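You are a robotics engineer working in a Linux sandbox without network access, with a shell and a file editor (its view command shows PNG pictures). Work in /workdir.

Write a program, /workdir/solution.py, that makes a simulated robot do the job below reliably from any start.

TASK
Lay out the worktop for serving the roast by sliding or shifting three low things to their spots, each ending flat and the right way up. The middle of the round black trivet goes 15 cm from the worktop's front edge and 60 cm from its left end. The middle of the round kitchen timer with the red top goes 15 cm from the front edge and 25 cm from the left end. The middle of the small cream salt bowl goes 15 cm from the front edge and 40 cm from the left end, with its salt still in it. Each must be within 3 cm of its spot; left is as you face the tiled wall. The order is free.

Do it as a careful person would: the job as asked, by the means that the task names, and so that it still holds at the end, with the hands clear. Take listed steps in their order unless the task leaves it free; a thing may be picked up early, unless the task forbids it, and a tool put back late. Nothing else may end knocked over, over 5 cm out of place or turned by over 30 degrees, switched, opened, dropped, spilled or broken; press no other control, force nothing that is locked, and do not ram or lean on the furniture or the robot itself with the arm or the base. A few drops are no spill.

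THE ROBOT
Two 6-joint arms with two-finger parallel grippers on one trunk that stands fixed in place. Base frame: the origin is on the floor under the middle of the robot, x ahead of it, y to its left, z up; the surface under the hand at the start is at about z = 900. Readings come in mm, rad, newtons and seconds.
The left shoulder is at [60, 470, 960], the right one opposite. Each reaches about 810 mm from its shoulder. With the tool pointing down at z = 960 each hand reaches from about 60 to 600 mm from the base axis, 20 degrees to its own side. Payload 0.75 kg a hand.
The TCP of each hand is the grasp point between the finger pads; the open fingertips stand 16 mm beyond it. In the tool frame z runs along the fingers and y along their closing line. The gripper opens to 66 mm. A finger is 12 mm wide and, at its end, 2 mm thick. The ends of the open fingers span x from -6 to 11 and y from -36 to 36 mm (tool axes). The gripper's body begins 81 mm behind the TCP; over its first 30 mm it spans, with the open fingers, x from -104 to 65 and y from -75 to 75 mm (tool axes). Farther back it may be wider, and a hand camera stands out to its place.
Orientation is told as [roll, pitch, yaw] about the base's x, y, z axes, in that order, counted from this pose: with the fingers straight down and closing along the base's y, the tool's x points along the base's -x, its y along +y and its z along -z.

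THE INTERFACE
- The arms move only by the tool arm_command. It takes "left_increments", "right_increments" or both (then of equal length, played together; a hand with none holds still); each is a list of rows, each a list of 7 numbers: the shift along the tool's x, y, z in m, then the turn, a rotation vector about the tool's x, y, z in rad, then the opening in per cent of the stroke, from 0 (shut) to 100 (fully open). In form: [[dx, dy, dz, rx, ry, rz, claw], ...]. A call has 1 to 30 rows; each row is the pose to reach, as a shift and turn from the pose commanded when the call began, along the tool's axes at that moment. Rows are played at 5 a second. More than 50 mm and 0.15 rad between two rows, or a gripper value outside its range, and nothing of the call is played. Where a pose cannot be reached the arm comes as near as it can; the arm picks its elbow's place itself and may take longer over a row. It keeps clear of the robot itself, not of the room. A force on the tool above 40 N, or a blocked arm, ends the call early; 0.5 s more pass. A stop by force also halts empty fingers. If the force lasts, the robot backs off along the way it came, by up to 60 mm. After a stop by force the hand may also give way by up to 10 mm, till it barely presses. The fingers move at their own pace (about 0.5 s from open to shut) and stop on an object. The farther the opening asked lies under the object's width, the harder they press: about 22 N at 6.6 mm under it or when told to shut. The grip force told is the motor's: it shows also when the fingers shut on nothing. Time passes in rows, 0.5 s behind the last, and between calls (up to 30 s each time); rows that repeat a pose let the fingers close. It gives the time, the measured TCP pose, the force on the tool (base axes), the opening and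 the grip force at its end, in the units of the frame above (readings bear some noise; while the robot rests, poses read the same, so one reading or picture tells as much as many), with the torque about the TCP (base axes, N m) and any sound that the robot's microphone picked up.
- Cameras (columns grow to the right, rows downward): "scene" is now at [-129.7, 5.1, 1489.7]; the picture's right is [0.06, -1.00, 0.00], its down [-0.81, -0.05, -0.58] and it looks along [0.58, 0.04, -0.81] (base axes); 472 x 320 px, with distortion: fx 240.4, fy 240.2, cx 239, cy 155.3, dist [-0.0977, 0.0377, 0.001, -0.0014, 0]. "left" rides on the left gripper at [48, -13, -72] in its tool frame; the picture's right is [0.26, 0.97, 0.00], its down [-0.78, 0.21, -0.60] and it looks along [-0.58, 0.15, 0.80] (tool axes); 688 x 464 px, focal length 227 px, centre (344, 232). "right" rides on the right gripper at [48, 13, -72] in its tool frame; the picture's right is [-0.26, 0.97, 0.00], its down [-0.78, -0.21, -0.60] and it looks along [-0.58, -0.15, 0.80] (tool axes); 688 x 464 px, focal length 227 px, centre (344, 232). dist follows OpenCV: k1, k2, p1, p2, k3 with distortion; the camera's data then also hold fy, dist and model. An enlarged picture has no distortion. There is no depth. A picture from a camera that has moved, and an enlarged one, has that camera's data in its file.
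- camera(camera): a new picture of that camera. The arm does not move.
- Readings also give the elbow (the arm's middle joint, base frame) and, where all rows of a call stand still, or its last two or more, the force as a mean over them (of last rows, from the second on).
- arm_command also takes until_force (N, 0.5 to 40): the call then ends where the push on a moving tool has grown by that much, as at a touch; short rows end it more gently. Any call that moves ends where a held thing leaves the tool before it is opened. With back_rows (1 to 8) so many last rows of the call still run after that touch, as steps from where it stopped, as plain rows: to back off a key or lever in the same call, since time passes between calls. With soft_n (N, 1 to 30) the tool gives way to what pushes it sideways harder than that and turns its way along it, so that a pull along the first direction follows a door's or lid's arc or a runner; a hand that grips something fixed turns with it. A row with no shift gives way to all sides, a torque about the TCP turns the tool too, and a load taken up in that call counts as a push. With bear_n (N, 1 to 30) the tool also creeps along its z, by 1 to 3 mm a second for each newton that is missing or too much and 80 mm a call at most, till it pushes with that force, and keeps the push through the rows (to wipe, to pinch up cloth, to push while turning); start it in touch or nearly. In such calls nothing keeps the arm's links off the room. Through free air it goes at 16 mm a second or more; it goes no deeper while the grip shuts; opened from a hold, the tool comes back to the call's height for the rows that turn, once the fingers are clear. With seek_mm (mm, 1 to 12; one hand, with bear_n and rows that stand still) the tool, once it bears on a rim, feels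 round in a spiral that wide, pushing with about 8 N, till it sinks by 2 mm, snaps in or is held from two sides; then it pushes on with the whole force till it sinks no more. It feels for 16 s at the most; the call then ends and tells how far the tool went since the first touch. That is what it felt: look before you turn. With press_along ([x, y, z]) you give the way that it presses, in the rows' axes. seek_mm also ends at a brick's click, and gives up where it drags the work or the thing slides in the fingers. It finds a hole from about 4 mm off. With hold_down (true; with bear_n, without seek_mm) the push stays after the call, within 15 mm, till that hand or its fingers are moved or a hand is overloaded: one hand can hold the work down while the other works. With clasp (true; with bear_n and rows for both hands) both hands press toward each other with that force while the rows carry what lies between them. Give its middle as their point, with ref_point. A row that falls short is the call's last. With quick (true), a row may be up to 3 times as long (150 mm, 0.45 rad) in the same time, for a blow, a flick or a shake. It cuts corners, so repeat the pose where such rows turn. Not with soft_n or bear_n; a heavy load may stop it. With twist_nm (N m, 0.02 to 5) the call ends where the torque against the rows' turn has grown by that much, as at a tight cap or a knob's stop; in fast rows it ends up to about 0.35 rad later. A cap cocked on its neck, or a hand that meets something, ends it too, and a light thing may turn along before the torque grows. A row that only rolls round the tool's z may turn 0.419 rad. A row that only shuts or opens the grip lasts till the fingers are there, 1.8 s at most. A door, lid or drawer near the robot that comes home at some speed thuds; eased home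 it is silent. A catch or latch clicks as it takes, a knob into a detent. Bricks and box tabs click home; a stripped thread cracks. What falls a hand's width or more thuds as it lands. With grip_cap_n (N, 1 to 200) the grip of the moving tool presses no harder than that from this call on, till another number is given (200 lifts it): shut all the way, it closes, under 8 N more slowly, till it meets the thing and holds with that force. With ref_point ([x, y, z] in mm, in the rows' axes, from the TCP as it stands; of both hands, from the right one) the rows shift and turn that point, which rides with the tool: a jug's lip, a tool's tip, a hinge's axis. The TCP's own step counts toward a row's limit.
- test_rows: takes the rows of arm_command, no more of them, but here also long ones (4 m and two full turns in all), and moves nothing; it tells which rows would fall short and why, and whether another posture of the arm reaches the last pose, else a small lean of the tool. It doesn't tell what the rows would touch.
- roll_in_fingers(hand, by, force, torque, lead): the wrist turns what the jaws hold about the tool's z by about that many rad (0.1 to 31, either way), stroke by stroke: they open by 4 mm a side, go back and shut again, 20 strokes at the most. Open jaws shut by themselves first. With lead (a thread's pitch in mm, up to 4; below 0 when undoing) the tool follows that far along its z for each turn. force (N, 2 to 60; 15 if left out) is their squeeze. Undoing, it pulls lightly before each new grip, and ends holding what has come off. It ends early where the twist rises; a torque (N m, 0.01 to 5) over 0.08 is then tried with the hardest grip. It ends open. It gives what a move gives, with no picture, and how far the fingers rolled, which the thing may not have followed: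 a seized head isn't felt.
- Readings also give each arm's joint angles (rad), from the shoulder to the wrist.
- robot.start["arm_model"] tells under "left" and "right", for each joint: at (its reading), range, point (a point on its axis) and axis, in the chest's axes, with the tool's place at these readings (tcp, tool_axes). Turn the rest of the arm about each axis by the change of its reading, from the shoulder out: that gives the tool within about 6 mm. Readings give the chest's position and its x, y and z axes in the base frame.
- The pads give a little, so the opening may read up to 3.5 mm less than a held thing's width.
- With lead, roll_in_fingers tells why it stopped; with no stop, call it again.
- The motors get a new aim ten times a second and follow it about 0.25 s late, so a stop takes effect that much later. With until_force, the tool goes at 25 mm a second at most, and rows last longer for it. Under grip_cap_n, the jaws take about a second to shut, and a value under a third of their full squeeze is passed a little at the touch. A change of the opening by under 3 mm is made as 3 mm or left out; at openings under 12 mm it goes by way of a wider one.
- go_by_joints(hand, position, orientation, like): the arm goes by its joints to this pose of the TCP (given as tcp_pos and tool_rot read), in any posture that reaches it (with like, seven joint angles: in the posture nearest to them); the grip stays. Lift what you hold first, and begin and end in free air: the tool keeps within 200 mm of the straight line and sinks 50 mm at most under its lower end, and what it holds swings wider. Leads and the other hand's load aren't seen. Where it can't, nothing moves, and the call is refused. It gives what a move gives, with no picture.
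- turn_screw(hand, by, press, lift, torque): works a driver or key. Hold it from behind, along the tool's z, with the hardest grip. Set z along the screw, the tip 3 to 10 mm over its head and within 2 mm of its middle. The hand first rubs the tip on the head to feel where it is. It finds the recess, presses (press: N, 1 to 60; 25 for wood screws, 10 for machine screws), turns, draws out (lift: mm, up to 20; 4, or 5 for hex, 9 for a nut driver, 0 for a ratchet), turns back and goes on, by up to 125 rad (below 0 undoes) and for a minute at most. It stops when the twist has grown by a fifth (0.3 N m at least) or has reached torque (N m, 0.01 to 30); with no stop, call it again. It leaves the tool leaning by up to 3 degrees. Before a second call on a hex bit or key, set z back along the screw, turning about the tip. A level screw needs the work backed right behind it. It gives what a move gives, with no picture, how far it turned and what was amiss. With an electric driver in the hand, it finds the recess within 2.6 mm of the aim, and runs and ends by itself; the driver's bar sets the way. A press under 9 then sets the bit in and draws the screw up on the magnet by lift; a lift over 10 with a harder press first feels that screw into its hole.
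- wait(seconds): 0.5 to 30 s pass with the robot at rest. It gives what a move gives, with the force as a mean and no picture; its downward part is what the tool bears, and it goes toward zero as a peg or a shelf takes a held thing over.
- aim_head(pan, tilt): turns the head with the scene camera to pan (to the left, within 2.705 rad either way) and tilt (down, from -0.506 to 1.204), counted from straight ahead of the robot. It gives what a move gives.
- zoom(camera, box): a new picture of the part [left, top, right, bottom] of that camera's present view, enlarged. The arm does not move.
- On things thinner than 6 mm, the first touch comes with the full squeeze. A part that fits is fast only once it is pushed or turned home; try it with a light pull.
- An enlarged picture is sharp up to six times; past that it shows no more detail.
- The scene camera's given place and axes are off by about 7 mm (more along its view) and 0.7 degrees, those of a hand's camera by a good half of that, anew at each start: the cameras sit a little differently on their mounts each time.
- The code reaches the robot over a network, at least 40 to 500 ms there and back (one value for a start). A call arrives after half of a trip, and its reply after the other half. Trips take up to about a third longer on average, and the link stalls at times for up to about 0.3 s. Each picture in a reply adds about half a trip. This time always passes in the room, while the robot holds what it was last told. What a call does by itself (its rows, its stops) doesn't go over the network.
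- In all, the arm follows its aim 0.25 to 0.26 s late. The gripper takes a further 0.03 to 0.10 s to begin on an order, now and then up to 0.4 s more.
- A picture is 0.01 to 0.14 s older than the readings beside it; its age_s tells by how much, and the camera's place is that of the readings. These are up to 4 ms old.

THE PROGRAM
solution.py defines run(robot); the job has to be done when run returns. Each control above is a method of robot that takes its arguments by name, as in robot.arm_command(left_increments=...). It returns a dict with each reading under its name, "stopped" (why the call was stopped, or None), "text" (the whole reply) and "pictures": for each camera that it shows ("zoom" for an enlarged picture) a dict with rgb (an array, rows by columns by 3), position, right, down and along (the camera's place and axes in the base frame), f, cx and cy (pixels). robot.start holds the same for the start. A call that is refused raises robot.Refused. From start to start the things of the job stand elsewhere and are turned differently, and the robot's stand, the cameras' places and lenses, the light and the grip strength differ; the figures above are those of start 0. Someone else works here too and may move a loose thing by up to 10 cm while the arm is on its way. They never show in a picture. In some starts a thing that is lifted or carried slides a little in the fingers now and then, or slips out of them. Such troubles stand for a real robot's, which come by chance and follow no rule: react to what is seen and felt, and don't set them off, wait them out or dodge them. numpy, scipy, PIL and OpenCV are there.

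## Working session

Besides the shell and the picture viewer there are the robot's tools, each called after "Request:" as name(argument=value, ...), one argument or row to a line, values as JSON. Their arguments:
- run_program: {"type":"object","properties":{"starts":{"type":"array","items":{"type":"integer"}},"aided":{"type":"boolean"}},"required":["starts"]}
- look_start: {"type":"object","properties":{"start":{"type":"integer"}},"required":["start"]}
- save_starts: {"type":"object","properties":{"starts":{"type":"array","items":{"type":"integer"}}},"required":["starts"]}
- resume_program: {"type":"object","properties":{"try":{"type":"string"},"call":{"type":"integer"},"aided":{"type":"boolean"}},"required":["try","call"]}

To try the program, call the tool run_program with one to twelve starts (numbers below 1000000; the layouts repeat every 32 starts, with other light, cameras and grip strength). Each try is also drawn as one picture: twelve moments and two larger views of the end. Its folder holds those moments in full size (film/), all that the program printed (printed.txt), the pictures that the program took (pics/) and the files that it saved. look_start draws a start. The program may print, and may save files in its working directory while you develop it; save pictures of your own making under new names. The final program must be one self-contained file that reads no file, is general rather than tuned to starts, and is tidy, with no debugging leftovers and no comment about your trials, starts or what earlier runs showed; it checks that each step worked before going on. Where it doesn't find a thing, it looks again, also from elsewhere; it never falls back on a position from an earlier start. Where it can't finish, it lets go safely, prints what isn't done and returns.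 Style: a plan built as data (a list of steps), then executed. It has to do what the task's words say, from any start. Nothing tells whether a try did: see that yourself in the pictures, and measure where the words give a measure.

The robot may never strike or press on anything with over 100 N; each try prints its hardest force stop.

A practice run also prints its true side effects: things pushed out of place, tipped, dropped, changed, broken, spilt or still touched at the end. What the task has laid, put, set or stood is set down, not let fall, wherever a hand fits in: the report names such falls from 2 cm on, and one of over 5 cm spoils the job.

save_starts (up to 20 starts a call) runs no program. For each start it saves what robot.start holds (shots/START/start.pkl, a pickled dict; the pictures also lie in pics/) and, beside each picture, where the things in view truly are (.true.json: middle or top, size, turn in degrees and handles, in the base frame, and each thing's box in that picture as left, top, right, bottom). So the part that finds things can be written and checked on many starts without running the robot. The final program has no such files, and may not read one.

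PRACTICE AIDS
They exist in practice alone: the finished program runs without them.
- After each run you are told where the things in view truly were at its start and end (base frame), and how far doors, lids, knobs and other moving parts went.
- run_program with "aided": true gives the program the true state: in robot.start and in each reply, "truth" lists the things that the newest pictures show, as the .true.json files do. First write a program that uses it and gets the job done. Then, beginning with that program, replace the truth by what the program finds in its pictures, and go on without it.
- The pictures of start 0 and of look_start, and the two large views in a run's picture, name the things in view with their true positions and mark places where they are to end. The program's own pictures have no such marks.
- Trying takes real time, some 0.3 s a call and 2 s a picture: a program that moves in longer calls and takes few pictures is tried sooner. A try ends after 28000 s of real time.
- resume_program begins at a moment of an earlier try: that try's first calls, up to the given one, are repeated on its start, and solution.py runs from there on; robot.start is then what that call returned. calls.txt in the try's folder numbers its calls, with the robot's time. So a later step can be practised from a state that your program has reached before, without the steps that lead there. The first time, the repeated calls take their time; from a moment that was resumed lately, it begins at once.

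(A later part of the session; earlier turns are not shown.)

View /workdir/pics/sheet0.png

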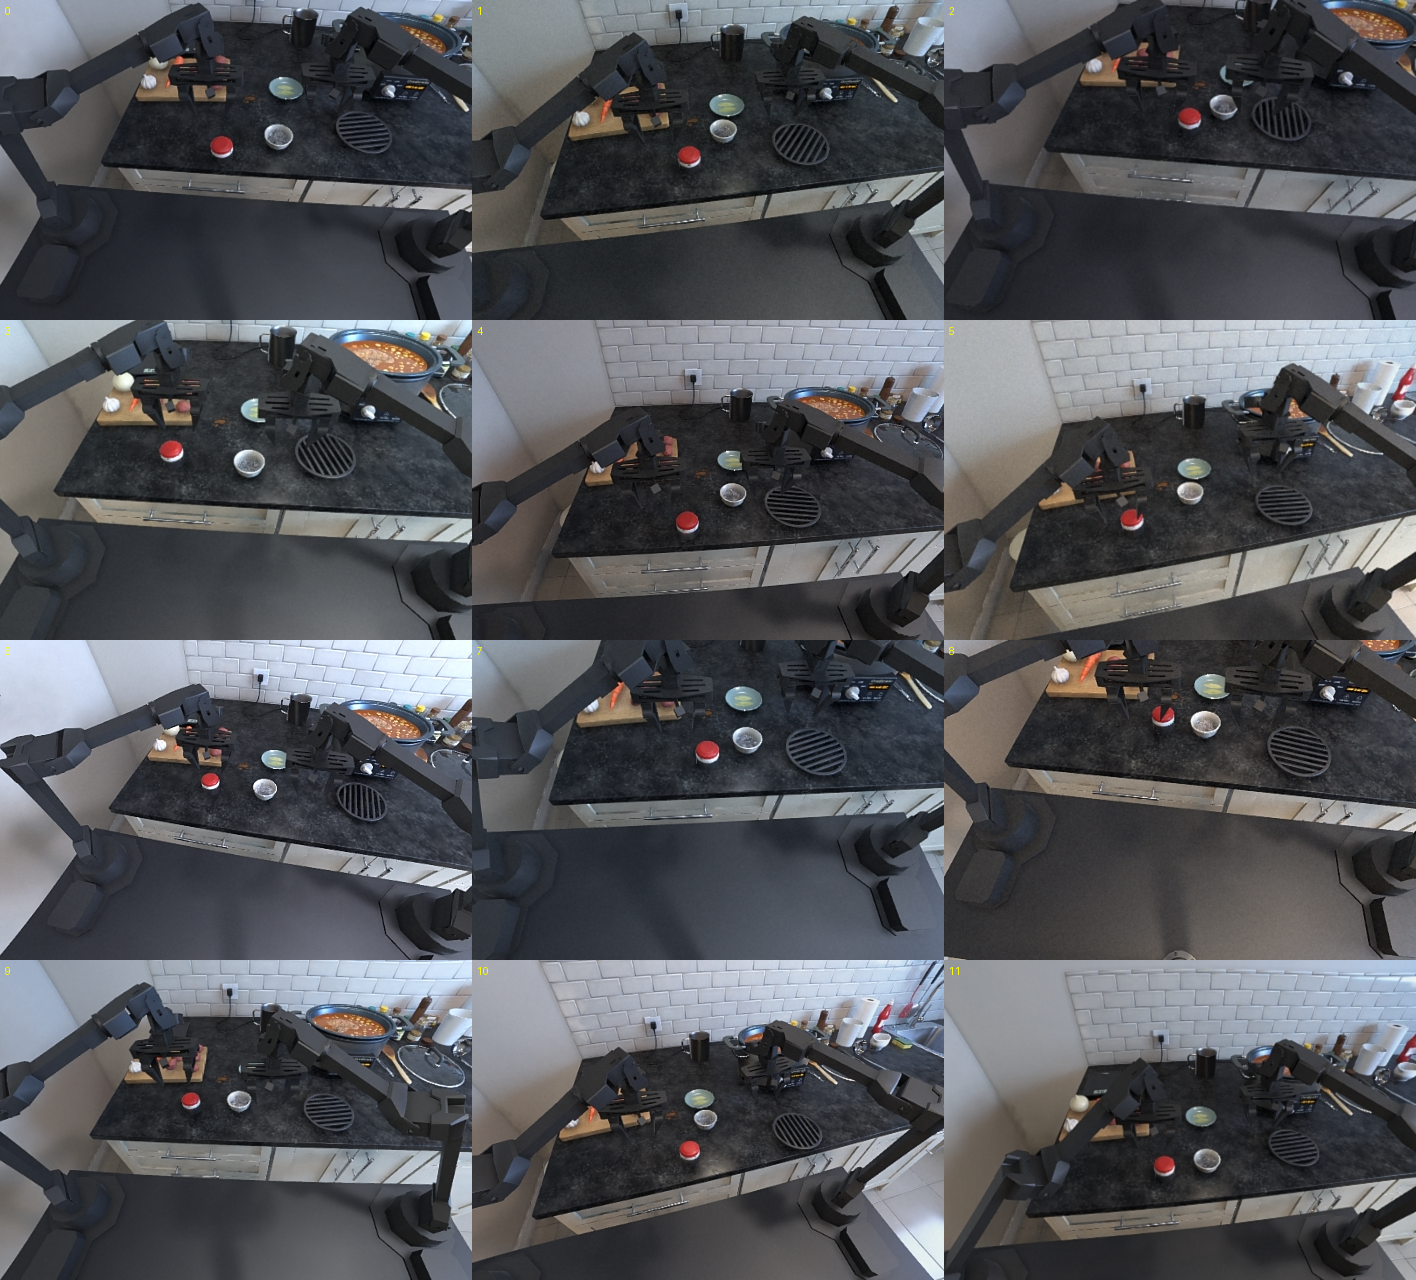

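View /workdir/pics/sheet1.png

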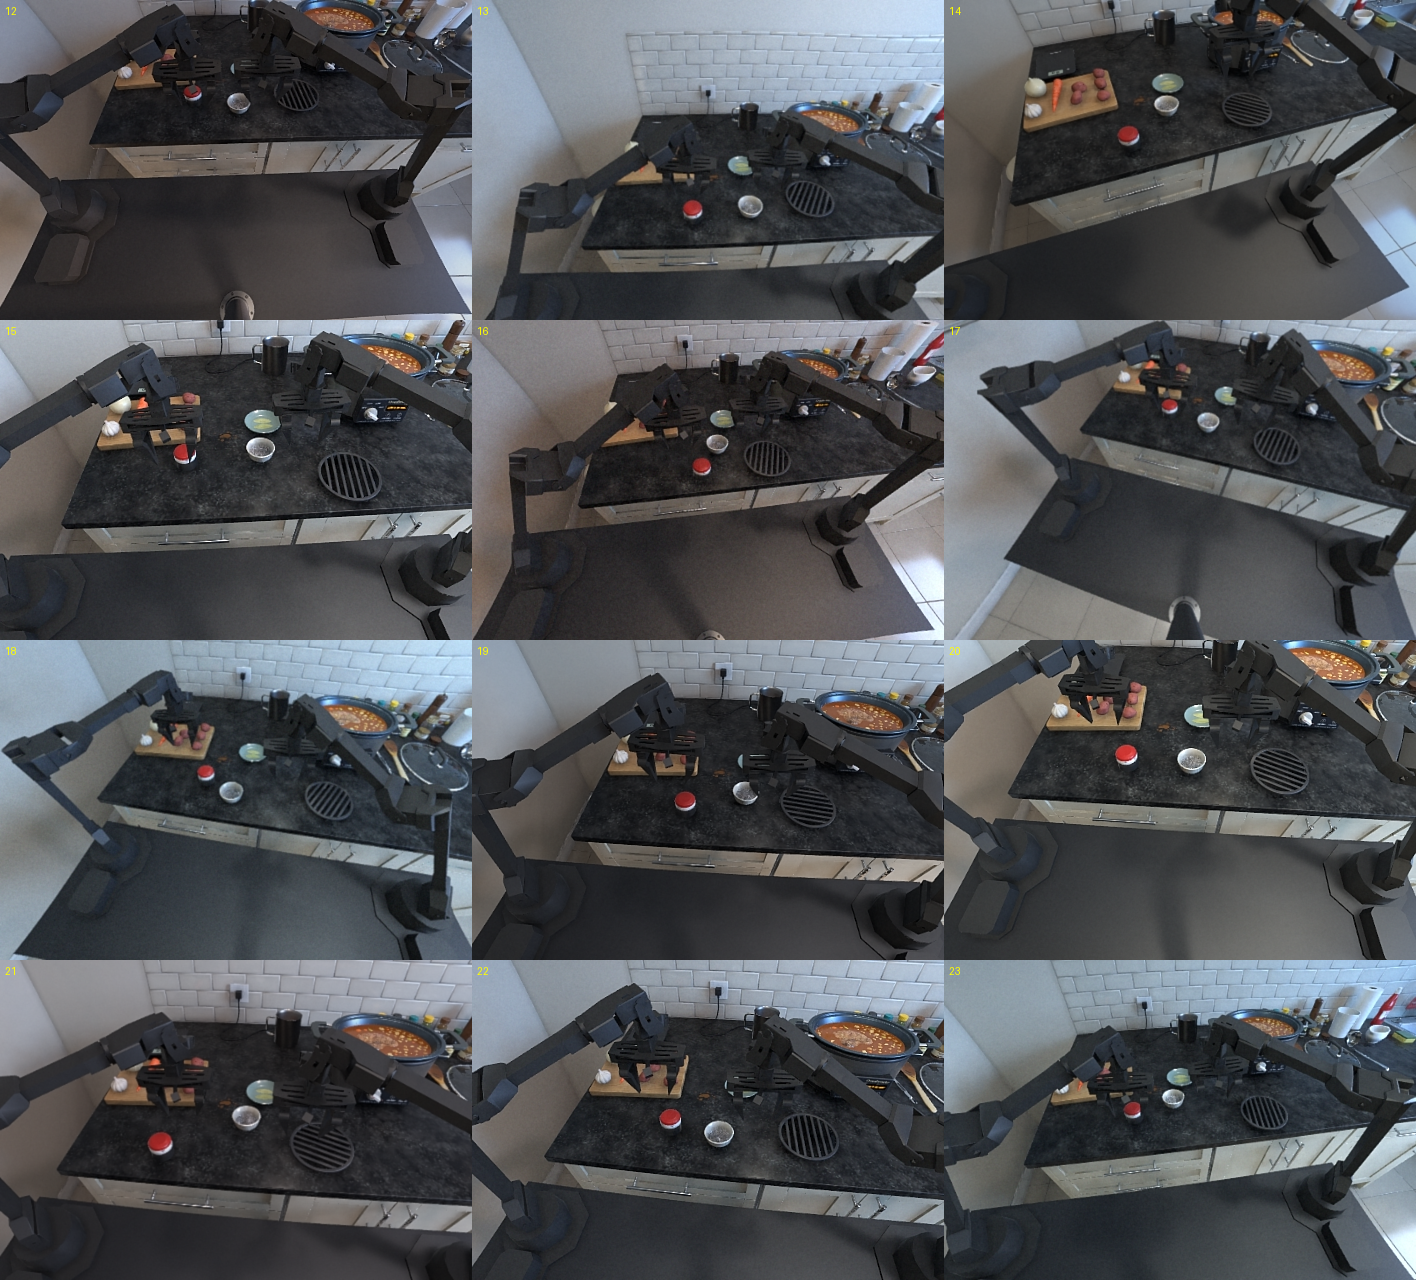

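```bash
cd /workdir; cat > solution.py <<'E'
import numpy as np, cv2
def proj(p,P):
    d=np.array(P,float)-p['position']
    x,y=d@p['right']/(d@p['along']),d@p['down']/(d@p['along'])
    k=p.get('dist',[0]*5); r=x*x+y*y; s=1+k[0]*r+k[1]*r*r
    return p['cx']+p['f']*x*s,p['cy']+p['f']*y*s
def run(robot):
    p=robot.start['pictures']['scene']
    T={t['name']:t for t in robot.start['truth']} if isinstance(robot.start['truth'],list) else robot.start['truth']
    for n,w in (('kitchen timer',40),('salt bowl',40),('trivet',45)):
        u,v=proj(p,T[n]['centre'])
        r=robot.zoom(camera='scene',box=[int(u-w),int(v-w*.68),int(u+w),int(v+w*.68)])
        z=r['pictures']['zoom']; print({k:(v if k!='rgb' else v.shape) for k,v in z.items()}, r['time'])
    r=robot.zoom(camera='scene',box=[150,40,270,140])
    z=r['pictures']['zoom']; print({k:(v if k!='rgb' else v.shape) for k,v in z.items()}, r['time'])
    r=robot.zoom(camera='left',box=[240,70,400,210])
    z=r['pictures']['zoom']; print({k:(v if k!='rgb' else v.shape) for k,v in z.items()}, r['time'])
    r=robot.zoom(camera='right',box=[120,130,330,290])
    r=robot.zoom(camera='right',box=[370,60,530,190])
    print(r['text']); print(r.keys())
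    print([m for m in dir(robot) if not m.startswith('_')])
E
```

```text
(no output)
```

Request:
run_program(
  starts=[0],
  aided=true,
)

```text
start 0: the program crashed; ended at 0 s after 1 calls; force stops 0; side effects: none; picture: runs/004_start0/film.png
truly, at the start (base frame, mm): kitchen timer middle [279.0, 83.0, 917.0], turned 89.0 degrees; salt bowl middle [340.0, -79.0, 920.0], turned -144.0 degrees; trivet middle [401.0, -358.0, 909.0], turned 102.0 degrees; dial middle [279.0, 83.0, 948.0], turned to 0.0 degrees (shut 0.0, open 355.0); red potato middle [563.0, 135.0, 939.0], turned -45.0 degrees; bay leaf middle [575.0, -115.0, 905.0], turned -86.0 degrees; herb dish middle [590.0, -115.0, 909.0], turned -90.0 degrees; bay leaf middle [604.0, -115.0, 905.0], turned -95.0 degrees; red potato middle [578.0, 232.0, 939.0], turned -61.0 degrees; top drawer unit drawer middle [462.0, 112.0, 779.0], slid to 0.0 (shut 0.0, open 475.0); heat dial middle [535.0, -455.0, 972.0], turned to -60.0 degrees (shut -60.0, open 60.0); red potato middle [638.0, 140.0, 941.0], turned 16.0 degrees; red potato middle [641.0, 221.0, 936.0], turned -72.0 degrees; wooden board middle [625.0, 265.0, 911.0], turned -87.0 degrees; garlic bulb middle [560.0, 385.0, 948.0], turned -90.0 degrees; timer key middle [545.0, -519.0, 963.0], slid to -0.0 (shut 0.0, open 2.0)
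truly, at the end (base frame, mm): kitchen timer middle [279.0, 83.0, 917.0], turned 89.0 degrees; salt bowl middle [340.0, -79.0, 920.0], turned -144.0 degrees; trivet middle [401.0, -358.0, 909.0], turned 102.0 degrees; dial middle [279.0, 83.0, 948.0], turned to 0.0 degrees (shut 0.0, open 355.0); red potato middle [563.0, 135.0, 939.0], turned -45.0 degrees; bay leaf middle [575.0, -115.0, 905.0], turned -86.0 degrees; herb dish middle [590.0, -115.0, 909.0], turned -90.0 degrees; bay leaf middle [604.0, -115.0, 905.0], turned -95.0 degrees; red potato middle [578.0, 232.0, 939.0], turned -61.0 degrees; top drawer unit drawer middle [462.0, 112.0, 779.0], slid to 0.0 (shut 0.0, open 475.0); heat dial middle [535.0, -455.0, 972.0], turned to -60.0 degrees (shut -60.0, open 60.0); red potato middle [638.0, 140.0, 941.0], turned 16.0 degrees; red potato middle [641.0, 221.0, 936.0], turned -72.0 degrees; wooden board middle [625.0, 265.0, 911.0], turned -87.0 degrees; garlic bulb middle [560.0, 385.0, 948.0], turned -90.0 degrees; timer key middle [545.0, -519.0, 963.0], slid to -0.0 (shut 0.0, open 2.0)
truly, parts that move: dial turns from 0 (shut) to 355 (open) degrees: 0 at the start, 0 to 0 on the way, 0 at the end; top drawer unit drawer slides from 0 (shut) to 475 (open) mm: 0 at the start, 0 to 0 on the way, 0 at the end; heat dial turns from -60 (shut) to 60 (open) degrees: -60 at the start, -60 to -60 on the way, -60 at the end; timer key slides from 0 (shut) to 2 (open) mm: -0 at the start, -0 to -0 on the way, -0 at the end
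Traceback (most recent call last):
  File "solution.py", line 13, in run
    z=r['pictures']['zoom']; print({k:(v if k!='rgb' else v.shape) for k,v in z.items()}, r['time'])
                                                                                          ~^^^^^^^^
KeyError: 'time'
```

```bash
cd /workdir; sed -i "s/, r\['time'\])/)/" solution.py
```

```text
(no output)
```

Request:
run_program(
  starts=[0],
  aided=true,
)

```text
start 0: the program ran to its end; ended at 2 s after 7 calls; force stops 0; side effects: none; picture: runs/005_start0/film.png
truly, at the start (base frame, mm): kitchen timer middle [279.0, 83.0, 917.0], turned 89.0 degrees; salt bowl middle [340.0, -79.0, 920.0], turned -144.0 degrees; trivet middle [401.0, -358.0, 909.0], turned 102.0 degrees; dial middle [279.0, 83.0, 948.0], turned to 0.0 degrees (shut 0.0, open 355.0); red potato middle [563.0, 135.0, 939.0], turned -45.0 degrees; bay leaf middle [575.0, -115.0, 905.0], turned -86.0 degrees; herb dish middle [590.0, -115.0, 909.0], turned -90.0 degrees; bay leaf middle [604.0, -115.0, 905.0], turned -95.0 degrees; red potato middle [578.0, 232.0, 939.0], turned -61.0 degrees; top drawer unit drawer middle [462.0, 112.0, 779.0], slid to 0.0 (shut 0.0, open 475.0); heat dial middle [535.0, -455.0, 972.0], turned to -60.0 degrees (shut -60.0, open 60.0); red potato middle [638.0, 140.0, 941.0], turned 16.0 degrees; red potato middle [641.0, 221.0, 936.0], turned -72.0 degrees; wooden board middle [625.0, 265.0, 911.0], turned -87.0 degrees; garlic bulb middle [560.0, 385.0, 948.0], turned -90.0 degrees; timer key middle [545.0, -519.0, 963.0], slid to -0.0 (shut 0.0, open 2.0)
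truly, at the end (base frame, mm): kitchen timer middle [279.0, 83.0, 917.0], turned 89.0 degrees; salt bowl middle [340.0, -79.0, 920.0], turned -144.0 degrees; trivet middle [401.0, -358.0, 909.0], turned 102.0 degrees; dial middle [279.0, 83.0, 948.0], turned to 0.0 degrees (shut 0.0, open 355.0); red potato middle [563.0, 135.0, 939.0], turned -45.0 degrees; bay leaf middle [575.0, -115.0, 905.0], turned -86.0 degrees; herb dish middle [590.0, -115.0, 909.0], turned -90.0 degrees; bay leaf middle [604.0, -115.0, 905.0], turned -95.0 degrees; red potato middle [578.0, 232.0, 939.0], turned -61.0 degrees; top drawer unit drawer middle [462.0, 112.0, 779.0], slid to 0.0 (shut 0.0, open 475.0); heat dial middle [535.0, -455.0, 972.0], turned to -60.0 degrees (shut -60.0, open 60.0); red potato middle [638.0, 140.0, 941.0], turned 16.0 degrees; red potato middle [641.0, 221.0, 936.0], turned -72.0 degrees; wooden board middle [625.0, 265.0, 911.0], turned -87.0 degrees; garlic bulb middle [560.0, 385.0, 948.0], turned -90.0 degrees; timer key middle [545.0, -519.0, 963.0], slid to -0.0 (shut 0.0, open 2.0)
truly, parts that move: dial turns from 0 (shut) to 355 (open) degrees: 0 at the start, 0 to 0 on the way, 0 at the end; top drawer unit drawer slides from 0 (shut) to 475 (open) mm: 0 at the start, 0 to 0 on the way, 0 at the end; heat dial turns from -60 (shut) to 60 (open) degrees: -60 at the start, -60 to -60 on the way, -60 at the end; timer key slides from 0 (shut) to 2 (open) mm: -0 at the start, -0 to -0 on the way, -0 at the end
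{'position': array([-129.7,    5.1, 1489.7]), 'right': array([ 0.0648, -0.9979,  0.    ]), 'down': array([-0.8112, -0.0526, -0.5823]), 'along': array([ 0.5811,  0.0377, -0.813 ]), 'f': 1410.9, 'cx': 342.3, 'cy': 167.1, 'age_s': 0.043, 'rgb': (319, 472, 3)}
{'position': array([-129.7,    5.1, 1489.7]), 'right': array([ 0.0648, -0.9979,  0.    ]), 'down': array([-0.8112, -0.0526, -0.5823]), 'along': array([ 0.5811,  0.0377, -0.813 ]), 'f': 1398.1, 'cx': 17.4, 'cy': 249.9, 'age_s': 0.047, 'rgb': (319, 472, 3)}
{'position': array([-129.7,    5.1, 1489.7]), 'right': array([ 0.0647, -0.9979,  0.    ]), 'down': array([-0.8112, -0.0526, -0.5823]), 'along': array([ 0.5811,  0.0377, -0.8129]), 'f': 1164.1, 'cx': -372.1, 'cy': 276.0, 'age_s': 0.031, 'rgb': (319, 472, 3)}
{'position': array([-129.7,    5.1, 1489.7]), 'right': array([ 0.0647, -0.9979,  0.    ]), 'down': array([-0.8112, -0.0526, -0.5823]), 'along': array([ 0.5811,  0.0377, -0.813 ]), 'f': 737.2, 'cx': 327.9, 'cy': 365.9, 'age_s': 0.015, 'rgb': (319, 472, 3)}
{'position': array([ 226.9,   79.5, 1164.5]), 'right': array([-0.2548,  0.9669,  0.0114]), 'down': array([0.7789, 0.1982, 0.5949]), 'along': array([ 0.573 ,  0.1604, -0.8037]), 'f': 752.6, 'cx': 423.5, 'cy': 536.9, 'age_s': 0.029, 'rgb': (464, 688, 3)}
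3.57 times; it has an f, cx and cy of its own
dict_keys(['stopped', 'text', '3.57 times; it has an f, cx and cy of its own', 'truth', 'pictures'])
['Refused', 'start']
```

```bash
cd /workdir; ls runs/005_start0 runs/005_start0/pics; cat runs/005_start0/calls.txt; cat > sheet.py <<'E'
import sys
from PIL import Image,ImageDraw
def sheet(files,out,cols=3,w=472):
    ims=[Image.open(f).convert('RGB') for f in files]
    ims=[im.resize((w,int(im.height*w/im.width)),Image.LANCZOS) for im in ims]
    h=max(i.height for i in ims); rows=-(-len(ims)//cols)
    W=Image.new('RGB',(w*min(cols,len(ims)),h*rows))
    for i,(im,f) in enumerate(zip(ims,files)):
        ImageDraw.Draw(im).text((3,3),f.replace('runs/','').replace('pics/','')[-34:],fill='yellow'); W.paste(im,((i%cols)*w,(i//cols)*h))
    W.save(out)
if __name__=='__main__':
    sheet(sys.argv[3:],'pics/v.png',int(sys.argv[1]),int(sys.argv[2]))
E
python3 sheet.py 3 500 $(ls runs/005_start0/pics/*zoom*.png | grep -v 006)
```

```text
runs/005_start0:
calls.txt
film
film.png
pics
printed.txt
solution.py

runs/005_start0/pics:
000_left.json
000_left.png
000_right.json
000_right.png
000_scene.json
000_scene.png
001_zoom.json
001_zoom.png
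002_zoom.json
002_zoom.png
003_zoom.json
003_zoom.png
004_zoom.json
004_zoom.png
005_zoom.json
005_zoom.png
006_zoom.json
006_zoom.png
007_zoom.json
007_zoom.png
1 0.1 s zoom
2 0.4 s zoom
3 0.6 s zoom
4 0.9 s zoom
5 1.1 s zoom
6 1.6 s zoom
7 1.9 s zoom
```

View /workdir/pics/v.png

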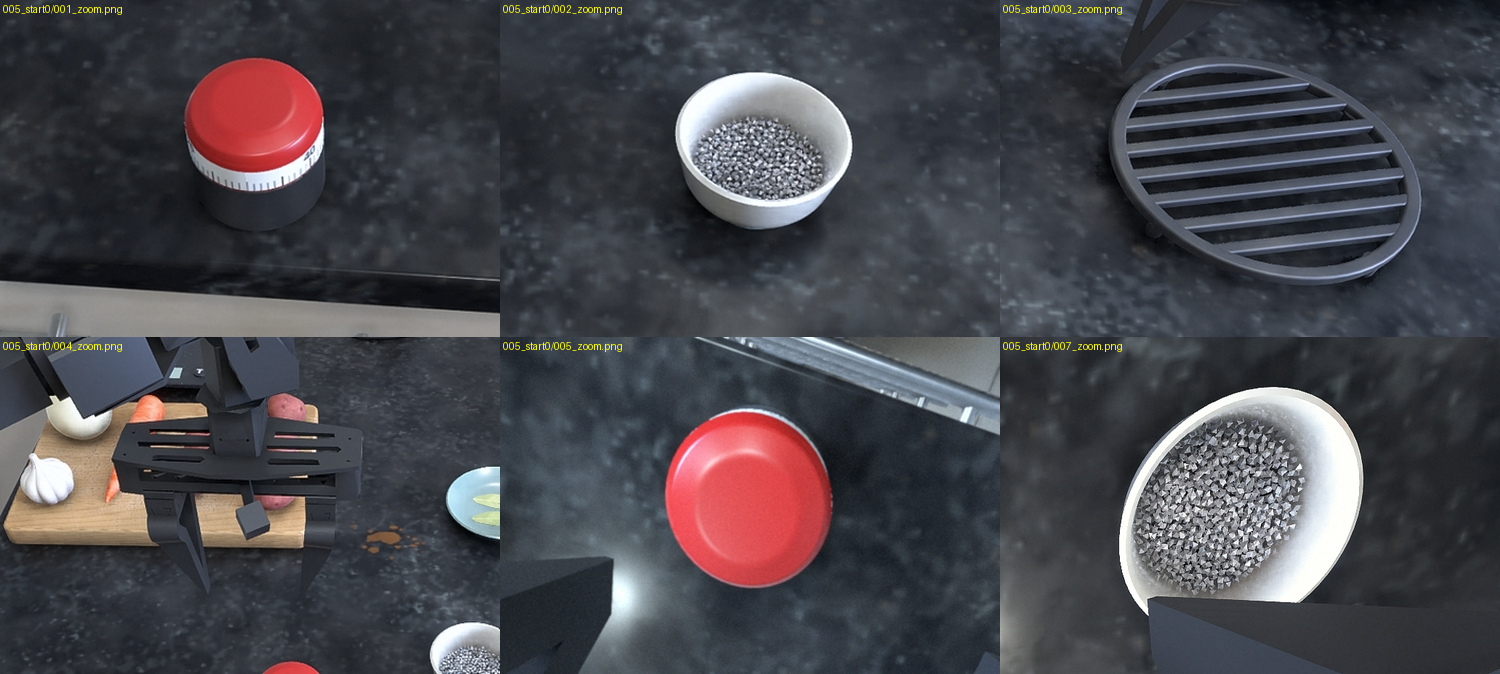

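```bash
cd /workdir; cat > lib0.py <<'E'
import numpy as np, cv2, pickle, math
from scipy.spatial.transform import Rotation as Rot
R0=np.diag([-1.,1,-1])
def ori(yaw,lean=0,roll=0):
    return Rot.from_euler('ZYX',[yaw,-lean,roll],degrees=True).as_matrix()@R0
def proj(p,P):
    d=np.array(P,float)-p['position']
    x,y=d@p['right']/(d@p['along']),d@p['down']/(d@p['along'])
    k=p.get('dist',[0]*5); r=x*x+y*y; s=1+k[0]*r+k[1]*r*r
    return p['cx']+p['f']*x*s,p['cy']+p['f']*y*s
LOG=[]
class B:
    def __init__(s,robot):
        s.r=robot; s.s=dict(robot.start); s.claw={'left':100,'right':100}; s.scene=robot.start['pictures']['scene']
    def call(s,name,tag='',**k):
        r=getattr(s.r,name)(**k)
        s.s.update({a:b for a,b in r.items() if a!='pictures'})
        if 'scene' in r.get('pictures',{}): s.scene=r['pictures']['scene']
        LOG.append((name,tag,k,r,{a:b for a,b in s.s.items() if a not in('pictures','truth')})); return r
    def pose(s,h):
        return np.array(s.s[h+'_tcp_pos']),Rot.from_euler('xyz',s.s[h+'_tool_rot']).as_matrix()@R0
    def rows(s,h,P,R,step=40,turn=.13):
        p,r=s.pose(h); d=r.T@(np.array(P,float)-p); w=Rot.from_matrix(r.T@R).as_rotvec()
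        n=max(1,math.ceil(np.linalg.norm(d)/step),math.ceil(np.linalg.norm(w)/turn))
        return [[*map(float,d*i/n/1000),*map(float,w*i/n),s.claw[h]] for i in range(1,n+1)]
    def move(s,h,P,R,step=40,gap=None,**k):
        if gap is not None: s.claw[h]=gap/66*100
        rows=s.rows(h,P,R,step)
        r=s.call('arm_command',**{h+'_increments':rows[:30]},**k)
        p,q=s.pose(h)
        print(h,'t%.1f'%r['time'],'err',np.round(p-P,1),'rot',np.round(np.degrees(Rot.from_matrix(q@R.T).as_rotvec()),1),'F',r[h+'_wrist_force'],'gap',r[h+'_finger_gap'],r['stopped'] or '')
        return r
    def zoom(s,P,w,tag=''):
        u,v=proj(s.scene,P); H,W=s.scene['rgb'].shape[:2]
        return s.call('zoom',tag,camera='scene',box=[max(0,int(u-w)),max(0,int(v-w*.68)),min(W,int(u+w)),min(H,int(v+w*.68))])
    def where(s,n):
        r=s.call('camera',camera='scene')
        return [np.array(t['centre']) for t in r['truth'] if t['name']==n][0]
    def save(s): pickle.dump(LOG,open('log.pkl','wb'))
E
cat lib0.py > solution.py; cat >> solution.py <<'E'
def run(robot):
    b=B(robot)
    r=b.move('left',[280,470,1100],ori(0)); print(list(r),list(r.get('pictures',{})))
    b.move('right',[300,-20,1100],ori(0))
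    b.zoom([300,-20,1150],50)
    b.move('right',[300,-20,1100],ori(90),gap=45)
    b.zoom([300,-20,1150],50)
    b.move('right',[330,-20,1100],ori(90,20))
    b.zoom([330,-20,1150],50)
    c=b.where('salt bowl'); g=np.array([380,50,920.]); d=(g-c)/np.linalg.norm(g-c); yaw=np.degrees(np.arctan2(d[1],d[0]))
    R=ori(yaw,15); s=c-d*70
    b.move('right',[s[0],s[1],1000],R)
    b.move('right',[s[0],s[1],1000],R)
    b.call('camera',camera='right'); b.zoom(c+[0,-20,30],50)
    b.move('right',[s[0],s[1],935],R,step=15)
    b.move('right',[s[0],s[1],935],R,step=15)
    b.call('camera',camera='right'); b.zoom(c+[0,-20,10],40)
    r=b.move('right',[s[0],s[1],900],R,step=3,until_force=6); print(r['text'][:200]); print(b.pose('right')[0])
    b.zoom(c+[0,-20,10],40)
    b.move('right',[s[0],s[1],926],R,step=15)
    for k in range(1,5):
        q=s+(g-d*38-s)*k/4
        b.move('right',[q[0],q[1],926],R,step=8)
        r=b.call('camera',camera='right'); print(np.round(q),[(t['centre'],t['tilt']) for t in r['truth'] if t['name']=='salt bowl'])
    b.zoom(g+[0,-20,10],40)
    b.save()
E
```

```text
(no output)
```

Request:
run_program(
  starts=[0],
  aided=true,
)

```text
start 0: the program ran to its end; ended at 28 s after 28 calls; force stops 0; side effects: salt bowl is still touched; picture: runs/006_start0/film.png
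truly, at the start (base frame, mm): kitchen timer middle [279.0, 83.0, 917.0], turned 89.0 degrees; salt bowl middle [340.0, -79.0, 920.0], turned -144.0 degrees; trivet middle [401.0, -358.0, 909.0], turned 102.0 degrees; dial middle [279.0, 83.0, 948.0], turned to 0.0 degrees (shut 0.0, open 355.0); red potato middle [563.0, 135.0, 939.0], turned -45.0 degrees; bay leaf middle [575.0, -115.0, 905.0], turned -86.0 degrees; herb dish middle [590.0, -115.0, 909.0], turned -90.0 degrees; bay leaf middle [604.0, -115.0, 905.0], turned -95.0 degrees; red potato middle [578.0, 232.0, 939.0], turned -61.0 degrees; top drawer unit drawer middle [462.0, 112.0, 779.0], slid to 0.0 (shut 0.0, open 475.0); heat dial middle [535.0, -455.0, 972.0], turned to -60.0 degrees (shut -60.0, open 60.0); red potato middle [638.0, 140.0, 941.0], turned 16.0 degrees; red potato middle [641.0, 221.0, 936.0], turned -72.0 degrees; wooden board middle [625.0, 265.0, 911.0], turned -87.0 degrees; garlic bulb middle [560.0, 385.0, 948.0], turned -90.0 degrees; timer key middle [545.0, -519.0, 963.0], slid to -0.0 (shut 0.0, open 2.0)
truly, at the end (base frame, mm): kitchen timer middle [279.0, 83.0, 917.0], turned 89.0 degrees; salt bowl middle [377.0, 57.0, 920.0], turned -131.0 degrees; trivet middle [401.0, -358.0, 909.0], turned 102.0 degrees; dial middle [279.0, 83.0, 948.0], turned to 0.0 degrees (shut 0.0, open 355.0); top drawer unit drawer middle [462.0, 112.0, 779.0], slid to 0.0 (shut 0.0, open 475.0); red potato middle [563.0, 135.0, 939.0], turned -45.0 degrees; herb dish middle [590.0, -115.0, 909.0], turned -90.0 degrees; red potato middle [638.0, 140.0, 941.0], turned 16.0 degrees; red potato middle [578.0, 232.0, 939.0], turned -61.0 degrees; second drawer unit drawer middle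 [462.0, 112.0, 635.0], slid to 0.0 (shut 0.0, open 475.0); garlic bulb middle [560.0, 385.0, 948.0], turned -90.0 degrees; red potato middle [641.0, 221.0, 936.0], turned -72.0 degrees; wooden board middle [625.0, 265.0, 911.0], turned -87.0 degrees; red potato middle [709.0, 140.0, 940.0], turned -11.0 degrees; carrot middle [630.0, 310.0, 938.0], turned -6.0 degrees; onion middle [680.0, 380.0, 961.0], turned -90.0 degrees
truly, parts that move: dial turns from 0 (shut) to 355 (open) degrees: 0 at the start, 0 to 0 on the way, 0 at the end; top drawer unit drawer slides from 0 (shut) to 475 (open) mm: 0 at the start, 0 to 0 on the way, 0 at the end; heat dial turns from -60 (shut) to 60 (open) degrees: -60 at the start, -60 to -60 on the way, -60 at the end; timer key slides from 0 (shut) to 2 (open) mm: -0 at the start, -0 to -0 on the way, -0 at the end; second drawer unit drawer slides from 0 (shut) to 475 (open) mm: 0 at the start, 0 to 0 on the way, 0 at the end
left t2.6 err [ 4.2 -0.9 -3.2] rot [-0.7  0.4 -0.1] F [10.4, -0.7, 6.0] gap 66.0 
['stopped', 'text', 'time', 'left_tcp_pos', 'left_tool_rot', 'left_wrist_force', 'left_torque', 'left_finger_gap', 'left_gripper_force', 'left_joint angles', 'left_elbow', 'right_tcp_pos', 'right_tool_rot', 'right_wrist_force', 'right_torque', 'right_finger_gap', 'right_gripper_force', 'right_joint angles', 'right_elbow', "left joints allow a turn about the tool's z of", 'chest position', 'chest axes', 'head pan, tilt', 'truth', 'pictures'] []
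right t4.3 err [  3.  -13.7   3.5] rot [ 0.1 -0.2  0.2] F [-4.4, -7.8, -3.0] gap 66.0 
right t7.5 err [-2.7 -5.9 -5.4] rot [ -0.4  -0.2 -17.9] F [2.0, 2.6, 2.6] gap 45.1 
right t9.3 err [ -0.9   3.8 -13.1] rot [-1.7  0.9  0.3] F [15.1, 23.0, 11.3] gap 45.1 
right t11.3 err [1.2 0.8 3. ] rot [1.1 0.2 0.7] F [9.3, 11.7, 3.8] gap 45.1 
right t12.2 err [ 1.7 -2.1  1. ] rot [ 0.2 -0.4 -0.4] F [10.3, 10.5, 3.3] gap 45.1 
right t14.4 err [ 1.2  1.7 11.6] rot [ 1.  -1.  -0.2] F [2.0, -0.2, 6.5] gap 45.1 
right t15.3 err [ 0.1  0.9 -0.1] rot [ 0.2 -0.2  0.1] F [0.6, 2.1, 7.1] gap 45.1 
right t18.1 err [-0.6  0.9 18.5] rot [ 0.2  0.3 -0.1] F [-2.1, -2.5, -3.3] gap 44.9 stopped in row 8 (right hand): the force on the tool changed by as much as was asked; the commanded pose now lies on the row's line, as far along as the tool got
time: 18.1
left_tcp_pos: [282.7, 470.9, 1096.6]
left_tool_rot: [-0.019, 0.009, 0.002]
left_wrist_force: [-1.9, 0.5, -2.6]
left_torque: [-0.04, -0.3, 0.02]
left_finger_gap: 66.0
left_gripper_force: 0.0
[ 318.7 -145.   918.5]
right t19.2 err [-3.  -2.6 -6. ] rot [-1.2  1.  -0.1] F [-2.2, -3.9, -6.9] gap 45.1 
right t21.2 err [ 1.8 -0.2  9.5] rot [ 0.7 -0.9  0. ] F [-9.2, -13.2, -3.4] gap 45.1 
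[ 332. -106.  920.] [([343.0, -64.0, 920.0], 0)]
right t23.3 err [-0.2 -1.1 -0.6] rot [ 0.4 -0.2  0.1] F [-8.7, -14.0, -0.9] gap 45.1 
[344. -66. 920.] [([353.0, -25.0, 920.0], 0)]
right t25.5 err [ 0.1  0.5 -0.6] rot [-0.3  0.2  0. ] F [-11.2, -17.4, -0.5] gap 45.1 
[356. -26. 920.] [([366.0, 16.0, 920.0], 0)]
right t27.9 err [-0.7  0.9  0.3] rot [-0.3  0.  -0.1] F [-12.1, -19.8, -3.9] gap 45.1 
[369.  14. 920.] [([377.0, 57.0, 920.0], 0)]
```

```bash
cd /workdir; ls runs/006_start0/pics/*.png | xargs -n1 basename | tr '\n' ' '; ls runs/006_start0;  python3 sheet.py 3 500 $(ls runs/006_start0/pics/*zoom*.png) $(ls runs/006_start0/pics/*right.png | sed -n '2p;3p;6p;7p') $(ls runs/006_start0/pics/*scene.png | tail -1)
```

```text
000_left.png 000_right.png 000_scene.png 003_zoom.png 006_zoom.png 008_zoom.png 009_scene.png 012_right.png 013_zoom.png 017_right.png 018_zoom.png 020_zoom.png 024_right.png 026_right.png 028_right.png 031_right.png 032_zoom.png calls.txt
film
film.png
log.pkl
pics
printed.txt
solution.py
```

View /workdir/pics/v.png

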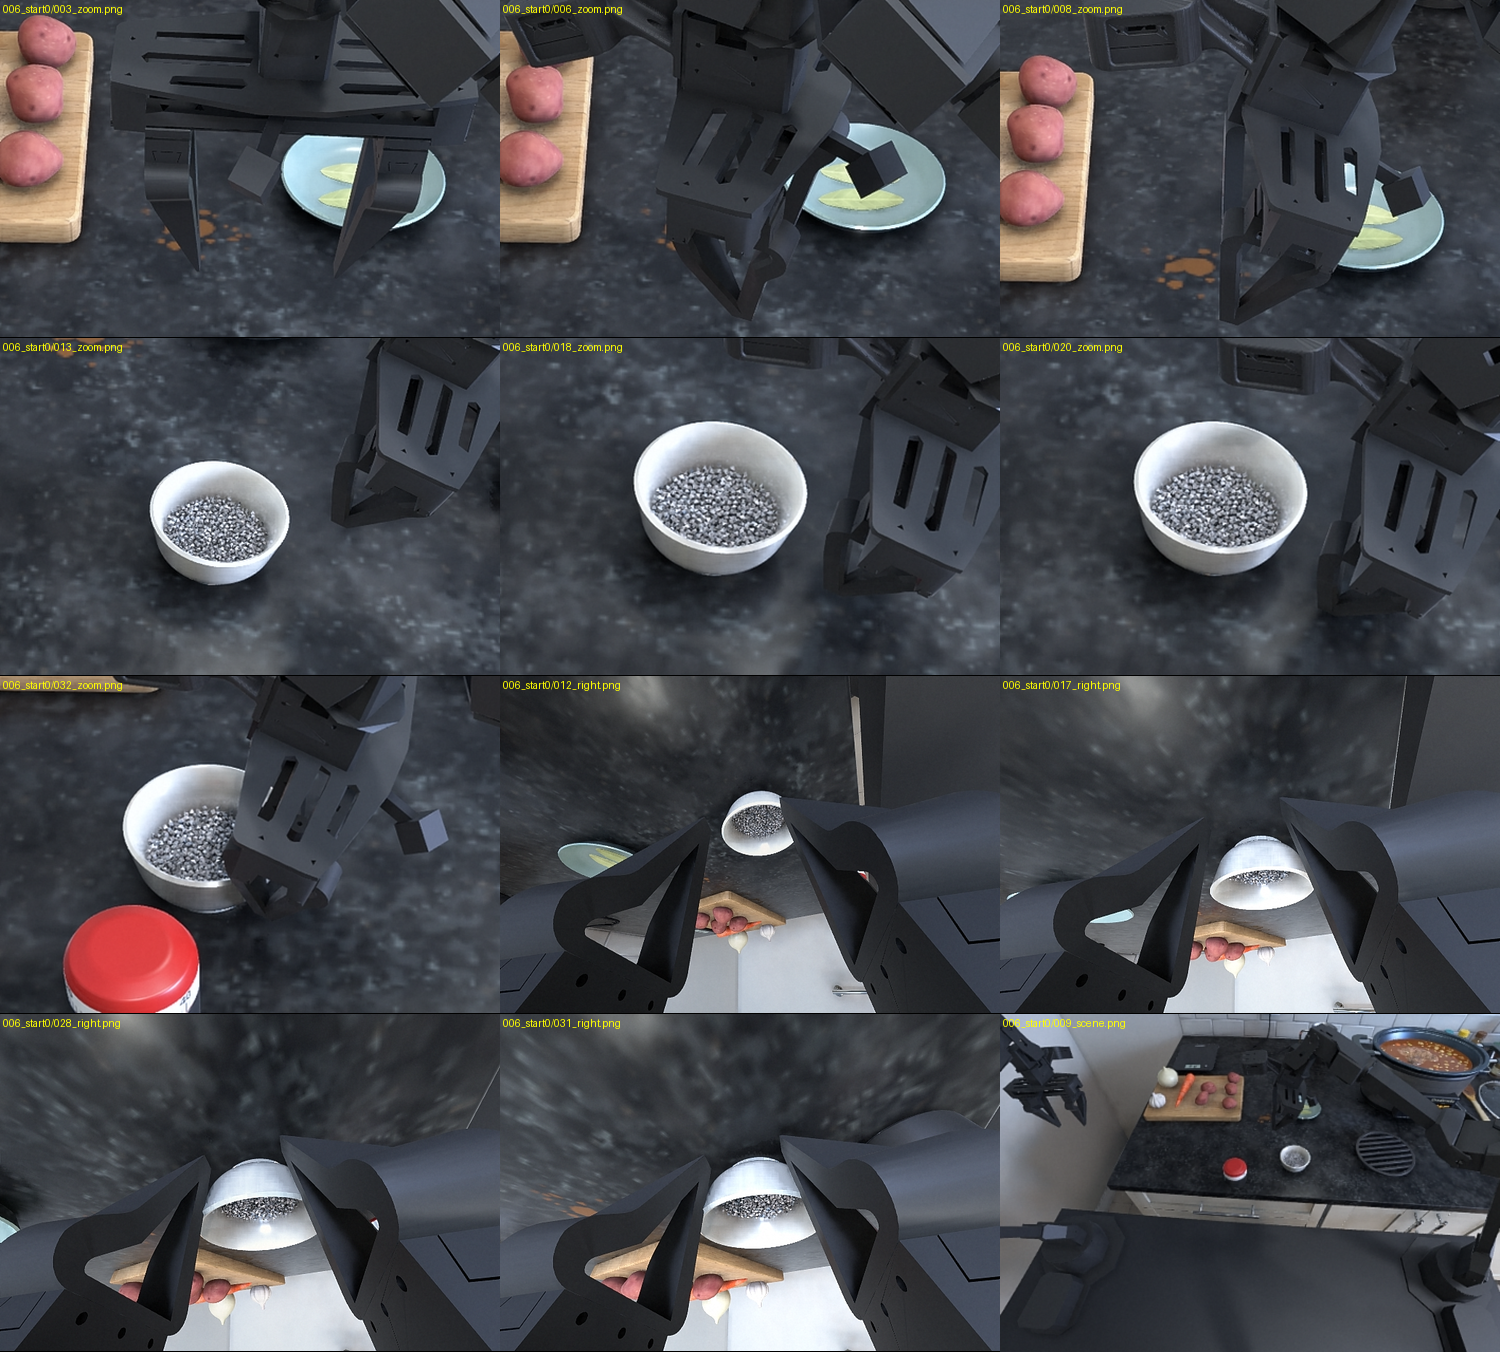

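```bash
cd /workdir; python3 -c "
import pickle,numpy as np
L=pickle.load(open('runs/006_start0/log.pkl','rb'))
for i in (3,5): print(L[i][3]['text']); print(len(L[i][2]['right_increments']),np.round(L[i][2]['right_increments'][-1],3))
print([ (t['name'],t.get('box')) for t in L[-2][3]['truth']])
"; cat runs/006_start0/calls.txt | head -8
```

```text
time: 7.5
left_tcp_pos: [283.5, 470.8, 1096.4]
left_tool_rot: [-0.019, 0.009, 0.0]
left_wrist_force: [7.6, -0.6, 0.9]
left_torque: [0.06, -0.21, 0.02]
left_finger_gap: 66.0
left_gripper_force: 0.0
left_joint angles: [-0.019, -0.433, 0.0, 1.874, 0.019, 1.71, -0.017]
left_elbow: [-12.0, 469.3, 1257.0]
right_tcp_pos: [297.3, -25.9, 1094.6]
right_tool_rot: [-0.004, 0.007, 1.258]
right_wrist_force: [2.0, 2.6, 2.6]
right_torque: [-0.39, 0.12, -0.08]
right_finger_gap: 45.1
right_gripper_force: 0.0
right_joint angles: [1.082, 0.763, 0.0, 0.251, -0.005, 2.135, -0.18]
right_elbow: [177.9, -248.9, 1135.9]
right hand out of reach, approached as far as the arm can: row 11 (row 11: the arm is stretched; short by 3.0 mm and 0.052 rad)
right joints allow a turn about the tool's z of: [3.142, -2.793]
chest position: [-0.2, 0.1, 960.0]
chest axes: [[1.0, 0.0, 0.0], [0.0, 1.0, 0.0], [0.0, 0.0, 1.0]]
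head pan, tilt: [0.065, 0.949]
13 [ 3.0000e-03  1.4000e-02  4.0000e-03 -1.0000e-03  4.0000e-03 -1.5680e+00
  6.8182e+01]
time: 9.3
left_tcp_pos: [283.2, 470.8, 1096.4]
left_tool_rot: [-0.019, 0.009, 0.002]
left_wrist_force: [6.3, -0.4, 1.4]
left_torque: [0.1, -0.16, 0.05]
left_finger_gap: 66.0
left_gripper_force: 0.1
left_joint angles: [-0.019, -0.435, 0.0, 1.876, 0.019, 1.71, -0.017]
left_elbow: [-12.0, 469.3, 1257.0]
right_tcp_pos: [329.1, -16.2, 1086.9]
right_tool_rot: [0.017, -0.319, 1.571]
right_wrist_force: [15.1, 23.0, 11.3]
right_torque: [-0.36, 0.14, 0.05]
right_finger_gap: 45.1
right_gripper_force: 0.1
right_joint angles: [0.962, 0.457, 0.0, 0.866, 0.195, 1.564, -0.588]
right_elbow: [166.1, -317.9, 1203.1]
right joints allow a turn about the tool's z of: [3.665, -2.443]
chest position: [-0.2, 0.1, 960.0]
chest axes: [[1.0, 0.0, 0.0], [0.0, 1.0, 0.0], [0.0, 0.0, 1.0]]
head pan, tilt: [0.065, 0.949]
4 [-1.6000e-02 -2.9000e-02 -5.0000e-03 -5.7000e-02 -3.5400e-01 -3.0900e-01
  6.8182e+01]
[('kitchen timer', None), ('salt bowl', None), ('trivet', None), ('dial', None), ('top drawer unit drawer', None), ('red potato', None), ('bay leaf', None), ('herb dish', None), ('red potato', None), ('red potato', None), ('second drawer unit drawer', None), ('garlic bulb', None), ('red potato', None), ('wooden board', None), ('red potato', None), ('carrot', None)]
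1 2.6 s arm_command
2 4.3 s arm_command
3 4.5 s zoom
4 7.5 s arm_command
5 7.7 s zoom
6 9.3 s arm_command
7 9.4 s zoom
8 9.7 s camera
```

```bash
cd /workdir; python3 -c "
import pickle,numpy as np,cv2
from lib0 import *
L=pickle.load(open('runs/006_start0/log.pkl','rb'))
e=[l for l in L if l[0]=='camera' and l[2]['camera']=='right'][1]
p=e[3]['pictures']['right']; s=e[4]
R=Rot.from_euler('xyz',s['right_tool_rot']).as_matrix()@R0; t=np.array(s['right_tcp_pos'])
im=(255*(p['rgb']/255.)**.55).astype(np.uint8); im=cv2.resize(im,None,fx=1.6,fy=1.6)
for y in (-22.5,22.5):
  for x in range(-40,41,10):
    for z in (16,0,-16,-32,-48,-64):
        u,v=proj(p,t+R@[x,y,z]); c=(255,255,0) if x==0 else (255,60,60)
        cv2.circle(im,(int(u*1.6),int(v*1.6)),3,c,-1)
        if x==0: cv2.putText(im,str(z),(int(u*1.6)+4,int(v*1.6)),0,.4,(0,255,0))
cv2.imwrite('pics/v.png',im[150:,:,::-1])
"
```

```text
(no output)
```

View /workdir/pics/v.png

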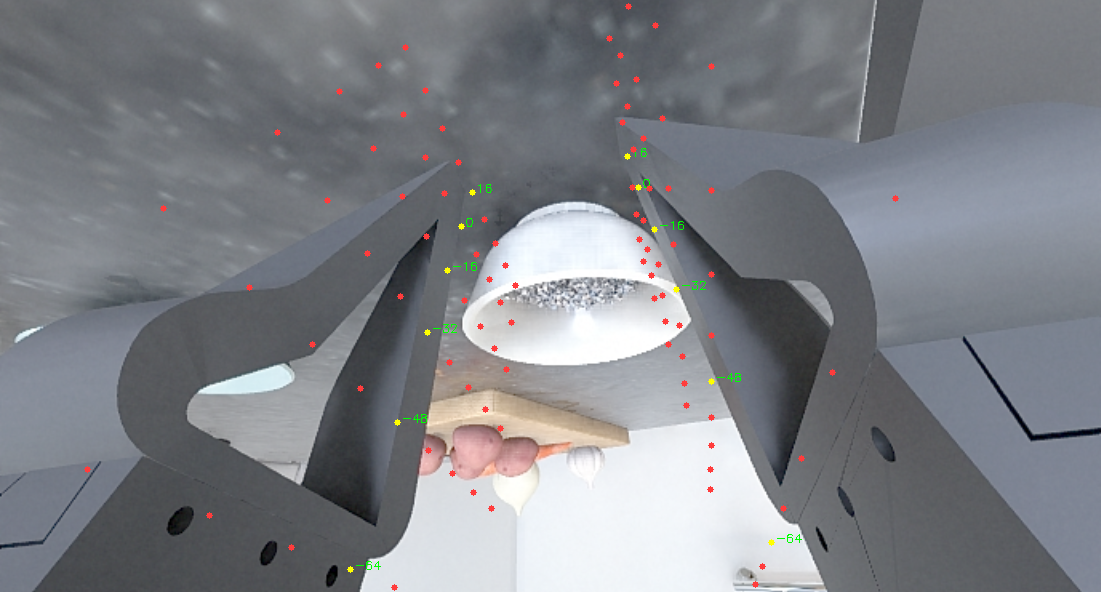

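```bash
cd /workdir; python3 -c "
import pickle,numpy as np,cv2
from lib0 import *
L=pickle.load(open('runs/006_start0/log.pkl','rb'))
out=[]
for e in [l for l in L if l[0]=='zoom'][1:3]:
  p=e[3]['pictures']['zoom']; s=e[4]
  R=Rot.from_euler('xyz',s['right_tool_rot']).as_matrix()@R0; t=np.array(s['right_tcp_pos'])
  im=(255*np.clip(p['rgb']/130.,0,1)**.8).astype(np.uint8); im=cv2.resize(im,None,fx=2.5,fy=2.5,interpolation=cv2.INTER_CUBIC)
  for y in (22.5,):
   for x in range(-40,41,10):
    for z in (16,0,-16,-32,-48,-64):
        u,v=proj(p,t+R@[x,y,z]); c=(255,255,0) if x==0 else (255,60,60)
        cv2.circle(im,(int(u*2.5),int(v*2.5)),2,c,-1)
        if x==0: cv2.putText(im,str(z),(int(u*2.5)+4,int(v*2.5)),0,.4,(0,255,0))
  out.append(im[250:,330:1050])
cv2.imwrite('pics/v.png',np.hstack(out)[:,:,::-1])
"
```

```text
(no output)
```

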